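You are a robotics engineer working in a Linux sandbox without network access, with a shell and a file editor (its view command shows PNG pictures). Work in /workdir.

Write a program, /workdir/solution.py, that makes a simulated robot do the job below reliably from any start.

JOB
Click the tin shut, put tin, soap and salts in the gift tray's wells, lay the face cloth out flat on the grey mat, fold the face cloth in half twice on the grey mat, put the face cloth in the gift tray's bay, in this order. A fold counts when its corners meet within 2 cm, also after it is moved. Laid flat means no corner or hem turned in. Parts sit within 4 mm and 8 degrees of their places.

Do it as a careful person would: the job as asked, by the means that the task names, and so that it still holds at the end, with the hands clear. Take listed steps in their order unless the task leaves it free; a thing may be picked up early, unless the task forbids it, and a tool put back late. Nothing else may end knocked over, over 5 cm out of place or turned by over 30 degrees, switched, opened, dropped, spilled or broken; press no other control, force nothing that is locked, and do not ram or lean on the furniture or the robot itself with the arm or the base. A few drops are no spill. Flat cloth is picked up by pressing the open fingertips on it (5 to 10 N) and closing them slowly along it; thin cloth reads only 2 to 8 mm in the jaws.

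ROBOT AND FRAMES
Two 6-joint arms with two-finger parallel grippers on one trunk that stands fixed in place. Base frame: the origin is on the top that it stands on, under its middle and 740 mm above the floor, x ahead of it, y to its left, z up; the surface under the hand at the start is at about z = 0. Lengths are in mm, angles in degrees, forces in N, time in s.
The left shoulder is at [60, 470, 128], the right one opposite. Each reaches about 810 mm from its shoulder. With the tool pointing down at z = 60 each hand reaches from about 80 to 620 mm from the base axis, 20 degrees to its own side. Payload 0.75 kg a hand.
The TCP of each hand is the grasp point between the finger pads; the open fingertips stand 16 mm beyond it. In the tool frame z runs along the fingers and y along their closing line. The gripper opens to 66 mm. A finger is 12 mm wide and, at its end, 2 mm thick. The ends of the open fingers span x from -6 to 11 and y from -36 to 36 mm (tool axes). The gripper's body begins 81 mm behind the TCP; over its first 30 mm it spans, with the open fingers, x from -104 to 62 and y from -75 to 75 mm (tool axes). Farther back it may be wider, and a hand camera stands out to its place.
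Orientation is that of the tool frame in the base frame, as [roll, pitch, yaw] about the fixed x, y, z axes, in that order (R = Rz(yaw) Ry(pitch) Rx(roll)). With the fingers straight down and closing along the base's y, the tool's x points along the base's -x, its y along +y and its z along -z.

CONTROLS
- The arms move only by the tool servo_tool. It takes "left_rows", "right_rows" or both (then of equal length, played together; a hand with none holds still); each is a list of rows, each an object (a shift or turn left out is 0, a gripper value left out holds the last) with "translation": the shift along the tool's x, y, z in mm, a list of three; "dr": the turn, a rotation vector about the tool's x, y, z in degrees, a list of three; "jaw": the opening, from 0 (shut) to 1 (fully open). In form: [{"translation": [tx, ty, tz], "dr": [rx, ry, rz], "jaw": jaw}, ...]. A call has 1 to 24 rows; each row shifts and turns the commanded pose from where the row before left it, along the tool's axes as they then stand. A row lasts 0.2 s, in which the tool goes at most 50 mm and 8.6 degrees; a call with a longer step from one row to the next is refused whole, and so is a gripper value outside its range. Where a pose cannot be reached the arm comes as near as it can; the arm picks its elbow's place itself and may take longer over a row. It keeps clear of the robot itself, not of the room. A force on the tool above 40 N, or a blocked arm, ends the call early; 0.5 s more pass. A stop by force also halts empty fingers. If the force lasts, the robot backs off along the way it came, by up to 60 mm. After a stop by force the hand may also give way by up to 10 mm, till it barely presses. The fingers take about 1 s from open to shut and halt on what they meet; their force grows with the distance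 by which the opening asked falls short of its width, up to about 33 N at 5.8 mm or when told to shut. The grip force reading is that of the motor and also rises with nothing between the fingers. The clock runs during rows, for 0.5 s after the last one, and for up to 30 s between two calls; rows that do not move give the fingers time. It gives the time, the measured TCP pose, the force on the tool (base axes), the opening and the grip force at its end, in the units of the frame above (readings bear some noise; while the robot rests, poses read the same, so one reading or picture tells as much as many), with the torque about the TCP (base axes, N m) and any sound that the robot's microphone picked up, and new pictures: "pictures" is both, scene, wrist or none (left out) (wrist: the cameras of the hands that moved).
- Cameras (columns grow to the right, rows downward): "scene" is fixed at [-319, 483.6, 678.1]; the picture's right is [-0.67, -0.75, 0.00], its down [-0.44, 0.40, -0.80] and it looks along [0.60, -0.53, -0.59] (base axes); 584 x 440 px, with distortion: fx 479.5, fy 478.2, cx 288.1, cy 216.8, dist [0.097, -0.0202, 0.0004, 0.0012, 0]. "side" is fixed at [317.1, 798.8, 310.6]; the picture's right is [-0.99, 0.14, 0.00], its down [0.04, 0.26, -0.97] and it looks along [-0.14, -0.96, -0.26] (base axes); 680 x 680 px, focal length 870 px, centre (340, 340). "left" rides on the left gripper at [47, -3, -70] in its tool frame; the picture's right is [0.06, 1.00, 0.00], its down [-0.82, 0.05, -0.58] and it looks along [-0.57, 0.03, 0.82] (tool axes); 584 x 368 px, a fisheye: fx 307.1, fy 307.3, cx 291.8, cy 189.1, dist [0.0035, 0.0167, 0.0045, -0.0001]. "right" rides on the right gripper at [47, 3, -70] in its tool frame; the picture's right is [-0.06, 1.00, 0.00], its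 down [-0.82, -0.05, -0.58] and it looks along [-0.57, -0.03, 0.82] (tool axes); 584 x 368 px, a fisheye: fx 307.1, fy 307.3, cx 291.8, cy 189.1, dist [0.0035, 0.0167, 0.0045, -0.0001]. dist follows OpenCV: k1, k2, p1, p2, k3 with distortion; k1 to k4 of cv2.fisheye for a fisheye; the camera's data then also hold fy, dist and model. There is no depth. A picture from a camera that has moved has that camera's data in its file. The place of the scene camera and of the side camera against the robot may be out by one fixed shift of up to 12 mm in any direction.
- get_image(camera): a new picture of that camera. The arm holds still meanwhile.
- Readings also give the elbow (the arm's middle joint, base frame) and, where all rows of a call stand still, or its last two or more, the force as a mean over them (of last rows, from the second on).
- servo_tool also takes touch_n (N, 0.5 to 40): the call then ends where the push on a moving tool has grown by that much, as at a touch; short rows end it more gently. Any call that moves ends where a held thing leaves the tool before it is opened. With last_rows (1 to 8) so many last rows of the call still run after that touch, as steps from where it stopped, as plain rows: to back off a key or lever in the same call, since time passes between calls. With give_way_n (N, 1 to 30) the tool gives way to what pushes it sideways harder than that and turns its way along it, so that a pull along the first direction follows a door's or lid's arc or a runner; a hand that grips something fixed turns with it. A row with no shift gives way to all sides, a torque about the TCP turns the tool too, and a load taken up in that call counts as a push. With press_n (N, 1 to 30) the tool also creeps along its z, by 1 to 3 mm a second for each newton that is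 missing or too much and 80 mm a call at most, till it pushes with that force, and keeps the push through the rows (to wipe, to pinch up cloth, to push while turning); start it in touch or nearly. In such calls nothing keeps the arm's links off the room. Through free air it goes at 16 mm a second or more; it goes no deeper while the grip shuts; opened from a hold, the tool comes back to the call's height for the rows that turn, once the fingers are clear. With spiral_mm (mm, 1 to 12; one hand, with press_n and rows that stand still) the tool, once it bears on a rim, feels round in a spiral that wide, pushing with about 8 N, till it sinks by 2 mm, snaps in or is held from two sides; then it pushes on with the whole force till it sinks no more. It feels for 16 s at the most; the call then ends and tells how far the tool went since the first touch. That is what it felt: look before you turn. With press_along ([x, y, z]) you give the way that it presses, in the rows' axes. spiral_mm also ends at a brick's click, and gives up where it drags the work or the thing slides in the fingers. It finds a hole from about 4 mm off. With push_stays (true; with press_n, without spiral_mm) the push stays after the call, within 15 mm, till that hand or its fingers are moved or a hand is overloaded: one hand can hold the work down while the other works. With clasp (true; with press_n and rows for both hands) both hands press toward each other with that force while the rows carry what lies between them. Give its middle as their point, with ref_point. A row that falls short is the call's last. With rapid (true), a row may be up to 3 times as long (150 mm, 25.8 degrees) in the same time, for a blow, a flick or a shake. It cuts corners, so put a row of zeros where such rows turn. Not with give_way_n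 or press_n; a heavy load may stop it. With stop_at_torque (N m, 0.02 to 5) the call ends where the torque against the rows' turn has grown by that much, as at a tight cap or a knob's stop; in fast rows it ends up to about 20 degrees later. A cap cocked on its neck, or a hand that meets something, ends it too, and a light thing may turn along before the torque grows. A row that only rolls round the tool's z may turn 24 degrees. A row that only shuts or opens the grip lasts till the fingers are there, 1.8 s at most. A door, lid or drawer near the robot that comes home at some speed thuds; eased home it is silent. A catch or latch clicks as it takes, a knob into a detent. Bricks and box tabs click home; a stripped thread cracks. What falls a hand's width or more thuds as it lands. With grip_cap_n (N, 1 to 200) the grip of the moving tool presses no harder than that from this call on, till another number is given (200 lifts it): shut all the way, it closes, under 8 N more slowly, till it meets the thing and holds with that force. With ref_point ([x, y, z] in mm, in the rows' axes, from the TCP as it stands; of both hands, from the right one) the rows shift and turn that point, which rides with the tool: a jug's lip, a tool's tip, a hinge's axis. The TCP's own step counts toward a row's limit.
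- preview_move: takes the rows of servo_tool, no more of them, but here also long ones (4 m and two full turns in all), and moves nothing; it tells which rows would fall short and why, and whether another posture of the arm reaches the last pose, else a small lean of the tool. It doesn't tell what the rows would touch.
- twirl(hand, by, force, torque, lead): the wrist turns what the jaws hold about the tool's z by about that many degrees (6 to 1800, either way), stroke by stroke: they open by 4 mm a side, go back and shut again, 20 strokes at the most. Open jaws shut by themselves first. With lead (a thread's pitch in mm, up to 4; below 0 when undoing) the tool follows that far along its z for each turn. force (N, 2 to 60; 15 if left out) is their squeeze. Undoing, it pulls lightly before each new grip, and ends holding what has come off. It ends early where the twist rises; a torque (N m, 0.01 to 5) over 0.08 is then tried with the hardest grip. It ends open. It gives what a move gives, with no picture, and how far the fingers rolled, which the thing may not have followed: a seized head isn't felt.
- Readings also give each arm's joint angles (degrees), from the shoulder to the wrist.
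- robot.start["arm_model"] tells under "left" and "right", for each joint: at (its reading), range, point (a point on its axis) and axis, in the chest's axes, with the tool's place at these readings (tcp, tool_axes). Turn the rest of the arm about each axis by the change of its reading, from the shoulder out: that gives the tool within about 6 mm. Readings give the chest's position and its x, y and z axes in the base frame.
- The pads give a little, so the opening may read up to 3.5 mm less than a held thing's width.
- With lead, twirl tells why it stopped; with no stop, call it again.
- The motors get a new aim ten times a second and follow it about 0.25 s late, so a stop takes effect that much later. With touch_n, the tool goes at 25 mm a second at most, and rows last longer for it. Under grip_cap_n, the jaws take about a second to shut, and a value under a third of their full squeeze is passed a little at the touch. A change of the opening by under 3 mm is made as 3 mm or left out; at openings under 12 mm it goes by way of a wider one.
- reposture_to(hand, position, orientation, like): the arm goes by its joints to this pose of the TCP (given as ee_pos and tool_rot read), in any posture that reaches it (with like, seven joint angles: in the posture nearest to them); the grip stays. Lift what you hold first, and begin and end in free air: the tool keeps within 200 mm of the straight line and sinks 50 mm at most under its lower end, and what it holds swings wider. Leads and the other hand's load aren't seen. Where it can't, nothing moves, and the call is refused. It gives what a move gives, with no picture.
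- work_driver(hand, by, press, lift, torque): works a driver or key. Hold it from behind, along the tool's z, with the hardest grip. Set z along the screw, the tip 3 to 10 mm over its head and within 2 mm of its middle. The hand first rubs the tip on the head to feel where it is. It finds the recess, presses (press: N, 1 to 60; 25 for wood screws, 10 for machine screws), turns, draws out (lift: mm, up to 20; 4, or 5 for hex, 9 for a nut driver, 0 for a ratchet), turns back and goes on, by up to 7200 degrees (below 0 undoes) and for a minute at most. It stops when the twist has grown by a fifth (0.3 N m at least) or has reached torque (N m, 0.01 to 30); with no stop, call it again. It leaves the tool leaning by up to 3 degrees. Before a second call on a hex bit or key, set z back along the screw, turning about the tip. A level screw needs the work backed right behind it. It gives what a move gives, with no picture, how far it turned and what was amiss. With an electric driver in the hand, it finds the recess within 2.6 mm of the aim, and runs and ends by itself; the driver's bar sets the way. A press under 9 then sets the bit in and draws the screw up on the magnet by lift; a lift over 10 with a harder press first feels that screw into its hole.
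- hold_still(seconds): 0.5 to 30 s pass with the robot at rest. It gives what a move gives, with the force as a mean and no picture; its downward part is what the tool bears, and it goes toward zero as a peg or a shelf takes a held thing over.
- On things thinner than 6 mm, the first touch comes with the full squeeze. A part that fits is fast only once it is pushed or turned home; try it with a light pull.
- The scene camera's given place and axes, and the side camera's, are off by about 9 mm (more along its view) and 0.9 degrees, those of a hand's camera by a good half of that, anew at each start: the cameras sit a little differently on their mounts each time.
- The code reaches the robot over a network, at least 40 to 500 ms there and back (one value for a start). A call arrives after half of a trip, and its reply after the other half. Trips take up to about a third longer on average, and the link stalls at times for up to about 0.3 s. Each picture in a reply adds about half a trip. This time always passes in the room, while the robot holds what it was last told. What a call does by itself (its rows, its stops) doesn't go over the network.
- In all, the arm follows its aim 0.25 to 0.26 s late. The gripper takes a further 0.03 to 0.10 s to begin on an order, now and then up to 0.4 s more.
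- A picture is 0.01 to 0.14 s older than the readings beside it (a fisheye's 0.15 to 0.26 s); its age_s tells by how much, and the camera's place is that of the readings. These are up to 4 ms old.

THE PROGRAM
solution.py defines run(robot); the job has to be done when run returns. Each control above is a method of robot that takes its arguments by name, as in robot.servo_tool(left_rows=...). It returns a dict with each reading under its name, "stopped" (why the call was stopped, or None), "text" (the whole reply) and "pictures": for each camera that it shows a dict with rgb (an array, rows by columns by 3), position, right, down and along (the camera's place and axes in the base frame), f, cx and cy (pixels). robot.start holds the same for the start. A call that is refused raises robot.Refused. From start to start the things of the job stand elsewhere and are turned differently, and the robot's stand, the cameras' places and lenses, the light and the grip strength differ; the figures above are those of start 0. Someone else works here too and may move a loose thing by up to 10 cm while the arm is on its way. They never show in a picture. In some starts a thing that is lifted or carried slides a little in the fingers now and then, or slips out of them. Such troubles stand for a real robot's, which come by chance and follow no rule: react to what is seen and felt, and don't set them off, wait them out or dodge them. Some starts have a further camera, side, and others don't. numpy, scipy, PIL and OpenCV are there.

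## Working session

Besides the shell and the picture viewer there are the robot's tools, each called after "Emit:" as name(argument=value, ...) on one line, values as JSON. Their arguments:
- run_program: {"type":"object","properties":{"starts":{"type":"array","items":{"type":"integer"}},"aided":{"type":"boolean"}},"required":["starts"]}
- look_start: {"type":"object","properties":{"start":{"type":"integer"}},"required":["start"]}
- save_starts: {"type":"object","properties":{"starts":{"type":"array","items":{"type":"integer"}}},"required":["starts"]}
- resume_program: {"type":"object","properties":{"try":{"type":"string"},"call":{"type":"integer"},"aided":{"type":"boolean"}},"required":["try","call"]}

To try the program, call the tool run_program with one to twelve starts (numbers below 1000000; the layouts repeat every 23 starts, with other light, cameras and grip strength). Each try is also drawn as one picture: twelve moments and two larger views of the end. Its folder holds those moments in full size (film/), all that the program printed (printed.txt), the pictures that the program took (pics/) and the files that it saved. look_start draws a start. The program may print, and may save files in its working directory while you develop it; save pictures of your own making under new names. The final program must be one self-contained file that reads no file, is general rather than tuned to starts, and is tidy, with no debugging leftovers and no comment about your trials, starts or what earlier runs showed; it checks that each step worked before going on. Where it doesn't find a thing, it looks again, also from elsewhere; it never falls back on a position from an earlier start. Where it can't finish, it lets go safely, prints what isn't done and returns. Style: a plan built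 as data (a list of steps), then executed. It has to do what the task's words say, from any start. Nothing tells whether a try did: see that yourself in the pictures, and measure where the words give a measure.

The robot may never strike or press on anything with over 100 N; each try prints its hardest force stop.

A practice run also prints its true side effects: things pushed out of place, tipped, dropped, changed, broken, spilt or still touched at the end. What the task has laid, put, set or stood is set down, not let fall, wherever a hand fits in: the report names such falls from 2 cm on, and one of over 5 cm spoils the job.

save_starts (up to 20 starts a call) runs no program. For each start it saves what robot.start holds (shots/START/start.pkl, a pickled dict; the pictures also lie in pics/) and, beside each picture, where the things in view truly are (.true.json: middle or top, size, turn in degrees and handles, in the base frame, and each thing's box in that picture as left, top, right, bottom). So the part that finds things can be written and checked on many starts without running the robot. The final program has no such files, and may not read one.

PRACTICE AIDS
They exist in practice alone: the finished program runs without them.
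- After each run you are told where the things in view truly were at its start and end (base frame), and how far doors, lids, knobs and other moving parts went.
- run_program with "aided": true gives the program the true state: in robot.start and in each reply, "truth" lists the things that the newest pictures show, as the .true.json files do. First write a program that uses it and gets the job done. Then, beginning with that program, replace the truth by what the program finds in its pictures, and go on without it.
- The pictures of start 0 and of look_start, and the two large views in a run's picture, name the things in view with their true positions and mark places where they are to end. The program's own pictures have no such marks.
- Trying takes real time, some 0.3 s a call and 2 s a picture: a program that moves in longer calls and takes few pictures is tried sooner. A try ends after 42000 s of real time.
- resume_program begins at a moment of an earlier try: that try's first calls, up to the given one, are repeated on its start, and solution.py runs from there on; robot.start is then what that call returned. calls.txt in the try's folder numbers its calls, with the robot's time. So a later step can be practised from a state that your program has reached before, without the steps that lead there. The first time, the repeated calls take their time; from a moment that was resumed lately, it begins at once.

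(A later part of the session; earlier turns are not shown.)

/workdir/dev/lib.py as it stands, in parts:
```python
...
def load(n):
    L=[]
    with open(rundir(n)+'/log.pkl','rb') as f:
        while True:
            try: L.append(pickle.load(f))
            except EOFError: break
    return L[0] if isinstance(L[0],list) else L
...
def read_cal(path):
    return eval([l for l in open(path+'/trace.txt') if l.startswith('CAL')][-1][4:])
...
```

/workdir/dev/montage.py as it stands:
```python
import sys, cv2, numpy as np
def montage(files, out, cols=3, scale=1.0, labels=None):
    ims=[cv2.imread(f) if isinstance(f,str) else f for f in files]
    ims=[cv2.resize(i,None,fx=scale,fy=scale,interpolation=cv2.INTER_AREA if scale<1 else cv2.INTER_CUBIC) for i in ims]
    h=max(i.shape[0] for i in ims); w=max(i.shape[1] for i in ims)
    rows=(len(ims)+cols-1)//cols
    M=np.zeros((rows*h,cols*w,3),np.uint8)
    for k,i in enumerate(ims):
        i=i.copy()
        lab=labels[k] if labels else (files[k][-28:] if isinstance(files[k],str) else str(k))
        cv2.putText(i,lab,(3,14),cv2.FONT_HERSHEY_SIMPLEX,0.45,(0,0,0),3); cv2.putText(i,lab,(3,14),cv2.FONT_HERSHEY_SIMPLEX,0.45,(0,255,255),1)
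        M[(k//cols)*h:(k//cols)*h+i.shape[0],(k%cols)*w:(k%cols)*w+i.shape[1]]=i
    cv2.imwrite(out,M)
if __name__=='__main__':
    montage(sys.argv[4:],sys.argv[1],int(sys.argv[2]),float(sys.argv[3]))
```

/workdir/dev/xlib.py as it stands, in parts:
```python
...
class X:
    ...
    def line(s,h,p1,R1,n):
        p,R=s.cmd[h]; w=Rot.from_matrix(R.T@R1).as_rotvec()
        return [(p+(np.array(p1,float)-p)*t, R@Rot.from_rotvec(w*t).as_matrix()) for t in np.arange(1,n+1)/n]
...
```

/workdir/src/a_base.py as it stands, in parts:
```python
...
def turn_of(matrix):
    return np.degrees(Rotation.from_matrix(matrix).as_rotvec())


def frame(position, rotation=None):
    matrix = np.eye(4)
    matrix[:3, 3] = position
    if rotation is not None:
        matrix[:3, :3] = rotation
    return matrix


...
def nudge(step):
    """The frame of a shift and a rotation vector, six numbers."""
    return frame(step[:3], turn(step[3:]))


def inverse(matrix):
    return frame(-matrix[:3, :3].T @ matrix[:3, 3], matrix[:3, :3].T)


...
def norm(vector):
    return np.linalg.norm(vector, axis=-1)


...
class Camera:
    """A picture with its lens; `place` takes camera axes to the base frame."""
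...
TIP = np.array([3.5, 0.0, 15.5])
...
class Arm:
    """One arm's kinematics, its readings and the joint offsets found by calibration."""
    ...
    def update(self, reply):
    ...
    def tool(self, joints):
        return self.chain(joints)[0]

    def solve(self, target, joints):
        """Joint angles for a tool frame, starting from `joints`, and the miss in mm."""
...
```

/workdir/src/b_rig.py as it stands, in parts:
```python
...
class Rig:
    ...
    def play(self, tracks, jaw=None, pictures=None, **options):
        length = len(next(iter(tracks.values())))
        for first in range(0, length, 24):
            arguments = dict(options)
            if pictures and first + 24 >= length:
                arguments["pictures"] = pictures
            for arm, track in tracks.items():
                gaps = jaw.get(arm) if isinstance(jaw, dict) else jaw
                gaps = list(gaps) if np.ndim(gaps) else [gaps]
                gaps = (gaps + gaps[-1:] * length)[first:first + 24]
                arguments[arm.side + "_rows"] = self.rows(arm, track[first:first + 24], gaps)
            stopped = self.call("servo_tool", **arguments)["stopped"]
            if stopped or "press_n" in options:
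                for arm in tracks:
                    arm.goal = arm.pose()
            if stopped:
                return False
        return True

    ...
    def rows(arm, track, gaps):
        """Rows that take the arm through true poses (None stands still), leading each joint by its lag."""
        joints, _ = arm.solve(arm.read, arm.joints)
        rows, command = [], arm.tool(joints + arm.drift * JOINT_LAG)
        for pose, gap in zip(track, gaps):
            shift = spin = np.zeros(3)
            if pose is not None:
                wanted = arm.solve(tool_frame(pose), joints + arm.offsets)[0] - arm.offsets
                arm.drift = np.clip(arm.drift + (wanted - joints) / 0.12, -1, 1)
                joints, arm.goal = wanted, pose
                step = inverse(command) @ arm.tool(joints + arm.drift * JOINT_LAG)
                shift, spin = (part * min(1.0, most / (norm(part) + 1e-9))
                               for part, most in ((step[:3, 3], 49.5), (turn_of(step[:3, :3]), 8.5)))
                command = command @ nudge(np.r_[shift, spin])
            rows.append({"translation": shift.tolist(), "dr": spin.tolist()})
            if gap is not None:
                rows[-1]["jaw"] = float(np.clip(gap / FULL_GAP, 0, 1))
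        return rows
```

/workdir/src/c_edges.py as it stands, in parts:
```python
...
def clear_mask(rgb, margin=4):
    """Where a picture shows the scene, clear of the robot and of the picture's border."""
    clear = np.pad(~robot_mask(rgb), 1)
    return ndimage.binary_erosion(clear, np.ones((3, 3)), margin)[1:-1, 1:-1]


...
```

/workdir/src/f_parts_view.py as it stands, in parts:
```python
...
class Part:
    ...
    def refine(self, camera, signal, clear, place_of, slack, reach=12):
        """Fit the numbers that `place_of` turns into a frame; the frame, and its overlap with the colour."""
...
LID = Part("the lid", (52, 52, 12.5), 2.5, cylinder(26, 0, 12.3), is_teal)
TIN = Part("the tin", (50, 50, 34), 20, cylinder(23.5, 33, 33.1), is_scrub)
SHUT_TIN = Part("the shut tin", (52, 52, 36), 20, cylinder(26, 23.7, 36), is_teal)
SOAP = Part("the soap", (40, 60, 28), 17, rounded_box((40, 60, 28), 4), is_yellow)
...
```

View /workdir/tmp/m1.png

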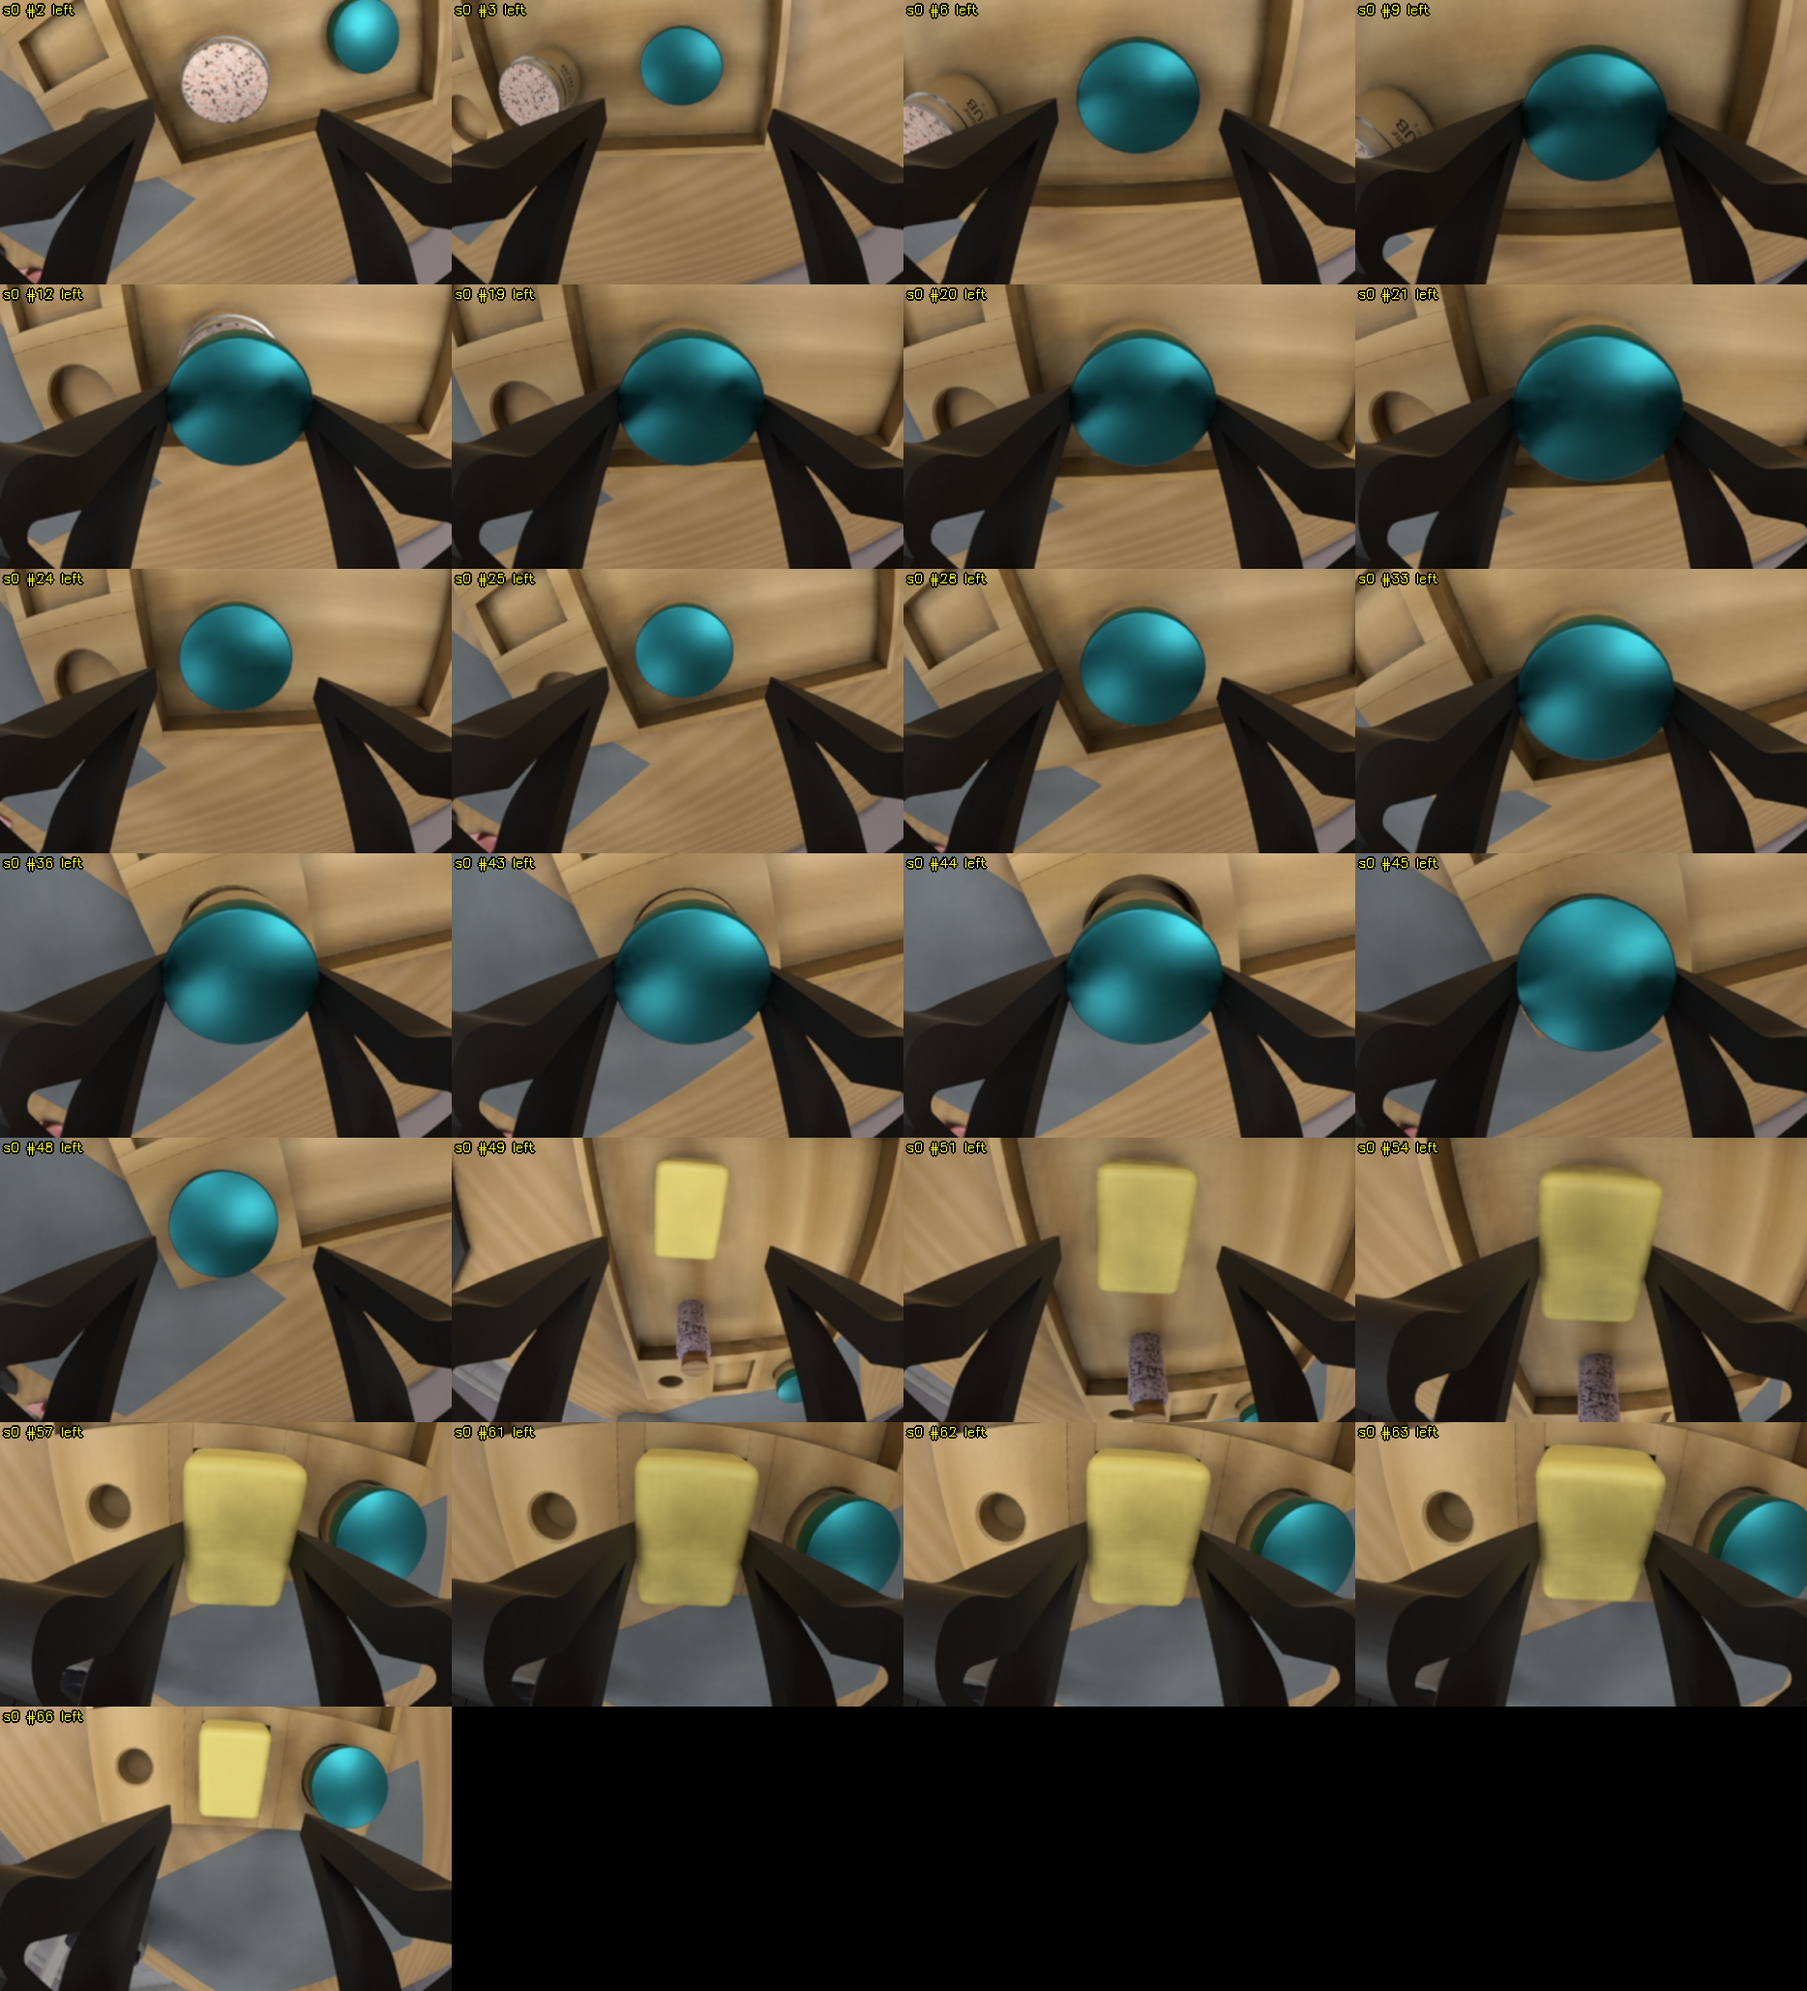

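```bash
cd /workdir && grep -v '^CAL' runs/009_start2/trace.txt | cut -c1-260 | grep -A16 'found the soap' | tail -8; grep -h -o 'heard.*\|stopped.*' runs/009_*/trace.txt | cut -c1-200| sort | uniq -c; for s in 0 1 2 3 4 5; do echo s$s; grep -A7 '^   gap' runs/009_start$s/trace.txt | grep 'miss\|gap\|tray' | cut -c1-42 | paste - - - - ; done; grep -h -A1 '^   again' runs/009_*/trace.txt | grep again | cut -c1-100
cat > dev/t17.py <<'E'
exec(open('/workdir/dev/lib.py').read())
for s in range(6):
    p='/workdir/runs/009_start%d'%s; L=load(p); cal=read_cal(p); n=0; part=None
    for k,c in enumerate(L):
        o=c['out']
        if k==0 or 'left' not in (o.get('pictures') or {}): continue
        if o['left_grasp_force']<10: 
            part=None; continue
        if part is None: part=[LID,SHUT_TIN,SOAP][n]; n+=1; print(s,part.name)
        cam=Camera(o['pictures']['left']); cam.place=np.array(cal['L'][1])
        base=frame(TIP+[0,0,part.grip_height],np.array([[0,-1,0],[-1,0,0],[0,0,-1.]]))
        f=lambda v: frame(TIP)@nudge([v[0],v[3],v[1],0,v[2],0])@frame(-TIP)@base
        pl,ov=part.refine(cam,part.colour(cam.rgb),clear_mask(cam.rgb,3),f,np.array([8,8,8,2.]),24)
        d=pl@inverse(base); print('   ',k,(pl[:3,3]-base[:3,3]).round(1),turn_of(d[:3,:3])[1].round(1),'%.2f'%ov)
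E
sed -i 's/(52, 52, 36), 20, cylinder(26, 23.7, 36)/(52, 52, 38.5), 20, cylinder(26, 26.2, 38.5)/' src/f_parts_view.py; python3 dev/t17.py | head -64
```

```text
#51 t92.0 w309 L [372.3 212.6  35.2] F[-1.  0.  5.] g39.1/34 ['left'] 
   miss [-0.9  1.1 -2.  -0.1 -0.2 -0.1] gap 39.1
   held [ 2.1  0.5 30.5]
#52 t93.3 w312 L [373.3 211.9  63.2] F[ 0. -1. -6.] g39.1/33  
#53 t95.9 w317 L [311.9 281.5 109.2] F[ 1.  1. -1.] g0.0/26  stopped in row 7 (left hand): the held thing left the tool; the commanded pose is now the measured one
#54 t98.4 w322 L [245.5 355.   72.9] F[ 5. -4. -0.] g0.0/26 ['left'] 
   gap 0.0
   tray 91 0.45 [-0.  -0.   0.5] [-0.1 -0.3  0.2]
      4 heard: snap
      6 stopped in row 4 (left hand): it sank and bears again, or is held from two sides; the commanded pose is now the measured one
      1 stopped in row 7 (left hand): the held thing left the tool; the commanded pose is now the measured one
s0
   gap 50.5	   tray 66 0.53 [-0.1  1.2  0.1] [ 0.1  0.	   miss [-0.8 -1.2  0.2  0.1 -0.  -0.2]	   miss [-0.1  0.8 -0.2 -0.2  0.3  0.2]
   gap 50.5	   tray 58 0.60 [0.2 1.4 0.4] [ 0.   0.1 -	   miss [0.9 0.2 0.4 0.1 0.1 0. ]	   miss [ 0.1 -0.2 -0.   0.1 -0.  -0.1]
   gap 39.1	   tray 62 0.34 [-1.5  1.9  2.1] [-1.5 -0.	   miss [-0.7 -0.1 -0.2  0.  -0.2  0.2]	   miss [-0.5 -0.6  0.1  0.  -0.  -0.4]
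   miss [-0.1 -0.2  0.8 -0.1  0.2 -0.2]			
s1
   gap 50.8	   tray 91 0.73 [-0.4  0.9 -1.1] [-0.5  0.	   miss [-1.  -1.1  1.1 -0.1 -0.1  0.2]	   miss [ 0.   0.5 -0.6 -0.2 -0.1  0.3]
   gap 48.4	   tray 41 0.47 [-0.3  0.5 -0.6] [ 0.2  0.	   miss [ 0.2 -1.3  1.   0.2  0.1 -0.5]	   miss [-0.1 -0.4 -0.3 -0.2 -0.1  0. ]
   gap 39.2	   tray 96 0.35 [ 3.1  1.6 -0.3] [-0.2  0.	   miss [ 0.7 -0.9  0.5 -0.1  0.2 -0.2]	   miss [-1.1 -0.2  0.2 -0.1 -0.1 -0.2]
s2
   gap 50.6	   tray 120 0.82 [0.  0.2 0.8] [-0.1 -0.  	   miss [-0.1  0.1 -0.1  0.3 -0.1  0. ]	   miss [ 1.  -0.2  1.2  0.2  0.   0.1]
   miss [-0.2 -0.4 -0.5 -0.5 -0.1 -0.1]	   gap 50.4	   tray 146 0.65 [0.1 0.2 0.1] [-0.   0.3 	   miss [ 1.4 -0.7  0.5  0.1  0.2 -0.1]
   miss [ 0.1  0.2  0.1  0.  -0.  -0.2]	   gap 0.0	   tray 91 0.45 [-0.  -0.   0.5] [-0.1 -0.	   miss [ 0.1 -0.2 -1.1 -0.  -0.4  0.3]
   miss [-0.6  0.1 -0.   0.  -0.2  0.2]			
s3
   gap 50.8	   tray 122 0.69 [ 0.7 -0.1 -0.2] [ 0.   0	   miss [-1.  -0.3  0.2 -0.   0.1  0.2]	   miss [ 0.3 -0.5  1.  -0.3 -0.2 -0.1]
   gap 50.5	   tray 49 0.43 [-0.7  0.2 -3.2] [ 1.1 -0.	   miss [-0.1 -0.8 -0.   0.4  0.1 -0. ]	   miss [-0.1 -0.7 -0.7 -0.2  0.2 -0.1]
   gap 39.2	   tray 49 0.32 [-0.7  2.  -6.7] [4.2 1.3 	   miss [ 0.2  1.4 -1.1  0.2 -0.3  0.4]	   miss [ 0.3 -0.  -0.1  0.1  0.   0.2]
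s4
   gap 50.6	   tray 129 0.69 [ 0.1 -1.4 -0.2] [-0.2  0	   miss [-0.5 -1.1  0.5 -0.1 -0.   0. ]	   miss [ 0.6  0.4 -0.2 -0.1 -0.1 -0.1]
   gap 50.6	   tray 66 0.63 [-1.2 -0.9 -1.8] [-0.2  0.	   miss [ 1.5 -1.   0.3  0.1  0.1 -0.2]	   miss [-0.1 -0.8  0.4  0.  -0.2  0.1]
   gap 39.2	   tray 86 0.45 [-1.1 -0.9 -0.1] [-1.4  0.	   miss [-1.   0.2 -0.4 -0.  -0.2  0. ]	   miss [ 0.5  0.1  0.2  0.2 -0.2 -0.1]
   miss [-0.   0.4 -0.3  0.2  0.4 -0.1]			
s5
   gap 51.0	   tray 78 0.78 [-0.3  1.7 -0.8] [-0.8  0.	   miss [ 0.1  0.   0.2  0.1  0.2 -0.1]	   miss [-0.4  0.3 -0.4 -0.1 -0.2  0.3]
   gap 50.8	   tray 33 0.49 [-2.4  1.1 -0.5] [ 1.  -0.	   miss [-1.2 -0.2 -2.   0.  -0.1  0.2]	   miss [-0.9 -0.7  0.5 -0.1 -0.   0.2]
   gap 39.2	   tray 77 0.30 [-0.8  1.2 -0.3] [-0.2  0.	   miss [ 1.2 -0.1 -0.3  0.2  0.1 -0.1]	   miss [-1.  -0.5  0.4  0.1 -0.   0.1]
   again (array([-48.9, -84.2]), array([ 1. , -0.3, -0.5])) 0.9532860195932447
   again (array([-52.7,  13.2]), array([ 0.5, -0.4, -0.3])) 0.9656240565738463
   again (array([ 47.9, -81.7]), array([0.4, 0.1, 0.2])) 0.9679295970356646
   again (array([-46.8, -84.1]), array([-0.4,  0.4,  1.4])) 0.9590222395124165
   again (array([-58. ,   8.7]), array([0.1, 0.2, 0.1])) 0.961194528773398
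   again (array([ 47.2, -82.2]), array([-0.2,  0.1, -0.1])) 0.9655210097808863
   again (array([-46.9, -85.4]), array([-0.4,  0.4, -0.7])) 0.9654973791832268
   again (array([-49.9,  10.6]), array([-0.1, -0.2, -0. ])) 0.9715994651604167
   again (array([ 47., -82.]), array([ 0.3, -0.4, -0.6])) 0.9736450284920914
   again (array([-47. , -84.2]), array([ 0.1, -0.8,  0.1])) 0.9472027572204998
   again (array([-50.3,  13.1]), array([ 0.2, -0.8,  0. ])) 0.963975461248477
   again (array([ 48.2, -81.6]), array([-0.2, -0.6,  0. ])) 0.9720203725338971
   again (array([-46.2, -84.6]), array([ 0.1, -1. , -0.4])) 0.9291137709320415
   again (array([-48.3,  12.1]), array([-0. , -0.6, -0.3])) 0.9698315166340702
   again (array([ 48. , -81.7]), array([-0. , -0.1,  0.1])) 0.9605837688454154
   again (array([-49.7, -85.9]), array([ 0.4, -0.8,  2.1])) 0.9360890496486287
   again (array([-53.4,  10.6]), array([-0. , -0.9,  0.2])) 0.9576445810460793
   again (array([ 46.7, -81.2]), array([ 0.4, -0.2, -1.2])) 0.9706544281935064
0 the lid
    9 [-1.2  0.4  0.5] -6.0 0.96
    12 [-0.   0.8 -2.9] 11.7 0.95
    19 [ 0.2  0.7 -3.7] 11.7 0.95
    20 [-1.1  0.4  0.3] -5.4 0.96
    21 [  3.    0.5 -12.3] -2.6 0.95
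0 the shut tin
    33 [ 6.1  0.6 -2.7] 11.1 0.95
    36 [ 6.1  0.7 -2.4] 11.1 0.95
    43 [ 6.4  0.6 -2.7] 11.5 0.95
    44 [ 6.4  0.6 -2.7] 11.6 0.95
    45 [-6.   0.4 -0.6] -14.9 0.99
0 the soap
    54 [0.1 0.4 0.6] 0.5 0.95
    57 [0.5 0.3 0.6] 0.9 0.97
    61 [0.4 0.3 0.7] 0.5 0.97
    62 [0.5 0.3 0.6] 0.7 0.97
    63 [ 3.4  0.3 -0.2] 8.4 0.98
1 the lid
    8 [ 0.9  0.5 -4.9] 12.0 0.95
    11 [ 0.9  0.4 -4.8] 11.8 0.95
    17 [ 0.9  0.4 -4.9] 11.8 0.95
    18 [ 0.6  0.3 -1.4] 2.5 0.97
    19 [ 4.3 -0.5 -1.1] 6.7 0.84
1 the shut tin
    30 [ 11.4   0.1 -12.5] 11.1 0.97
    33 [ 11.4   0.1 -12.4] 11.1 0.97
    40 [ 11.6   0.1 -12.5] 11.4 0.97
    41 [ 11.8   0.1 -12.6] 12.3 0.96
    42 [ 9.   0.3 -7.3] 10.9 0.98
1 the soap
    52 [-0.6  0.2 -0.4] 0.3 0.95
    55 [-0.7  0.2 -0.4] 0.4 0.96
    60 [-0.3  0.2 -0.6] 0.8 0.97
    61 [-0.1  0.2 -0.7] 1.6 0.97
    62 [-0.5  0.2 -0.8] 0.6 0.97
2 the lid
    9 [ 1.1  0.1 -2.4] 12.1 0.97
    12 [ 1.1  0.2 -2.3] 12.2 0.97
    16 [ 1.1  0.2 -2.4] 12.3 0.97
    17 [ 1.2  0.2 -2.6] 12.5 0.97
    18 [  4.5   0.1 -16.3] 13.9 0.96
2 the shut tin
    30 [ 8.1  0.2 -1.7] 12.9 0.96
    33 [ 8.1  0.2 -1.6] 12.9 0.97
    40 [ 8.1  0.2 -1.6] 13.0 0.97
    41 [ 8.1  0.2 -1.7] 13.1 0.97
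    42 [ 8.9 -0.  -4.6] 12.1 0.97
2 the soap
    51 [-1.4  0.1 -1.7] 0.4 0.96
    54 [0. 0. 0.] 0.0 0.00
    61 [0. 0. 0.] 0.0 0.00
    62 [0. 0. 0.] 0.0 0.00
3 the lid
    8 [-0.4 -0.2  1.9] -2.1 0.97
    11 [-0.7 -0.1  9. ] -3.0 0.98
    18 [-1.5 -0.1  8.4] -7.8 0.99
    19 [-0.4 -0.1  8.4] -1.1 0.97
    20 [  2.1  -0.2 -15.5] 0.2 0.97
3 the shut tin
    31 [ 7.2 -0.1 -5.2] 12.6 0.97
    34 [ 7.3 -0.1 -4.9] 12.9 0.97
    40 [ 7.2 -0.1 -5.1] 12.8 0.97
    41 [ 7.6 -0.1 -5.3] 13.3 0.97
```

```bash
cd /workdir && cat > dev/t18.py <<'E'
exec(open('/workdir/dev/lib.py').read())
rows=[]
for s in range(6):
    p='/workdir/runs/009_start%d'%s; L=load(p); arm=Arm('left',L[0]['out']); prevd=np.zeros(6); pf=None
    for k,c in enumerate(L[1:],1):
        if c['name']!='servo_tool' or 'left_rows' not in c['kw']: continue
        q0,_=arm.solve(arm.read,arm.joints); cmd=arm.read.copy(); f0=arm.force
        for r in c['kw']['left_rows']: cmd=cmd@nudge(np.r_[r['translation'],r['dr']])
        qc,_=arm.solve(cmd,q0); arm.update(c['out']); q1,_=arm.solve(arm.read,arm.joints)
        ok='press_n' not in c['kw'] and not c['out']['stopped'] and 0.01<norm(cmd[:3,3]-arm.tool(q0)[:3,3])<22 and abs(f0[2])<7 and abs(arm.force[2])<7
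        if ok: rows.append((qc-q0,q1-q0,prevd.copy()))
        d=q1-q0; prevd=np.where(np.abs(d)>.06,np.sign(d),prevd)
C,A,P=(np.array(x) for x in zip(*rows))
im=np.full((600,1200,3),255,np.uint8)
for j in range(6):
    ox,oy=200+400*(j%3),150+300*(j//3); cv2.line(im,(ox-190,oy),(ox+190,oy),(0,0,0)); cv2.line(im,(ox,oy-140),(ox,oy+140),(0,0,0)); cv2.line(im,(ox-140,oy+140),(ox+140,oy-140),(200,200,200))
    for t in(-1,-.5,.5,1): cv2.line(im,(int(ox+t*110),oy-4),(int(ox+t*110),oy+4),(0,0,0))
    cv2.putText(im,'j%d'%j,(ox-190,oy-120),0,.6,(0,0,0))
    for c,a,p in zip(C[:,j],A[:,j],P[:,j]):
        if p: cv2.circle(im,(int(ox+110*c*p),int(oy-110*a*p)),2,(255,0,0) if p>0 else (0,0,255),-1)
cv2.imwrite('/workdir/tmp/m1.png',im)
E
python3 dev/t18.py
```

```text
(no output)
```

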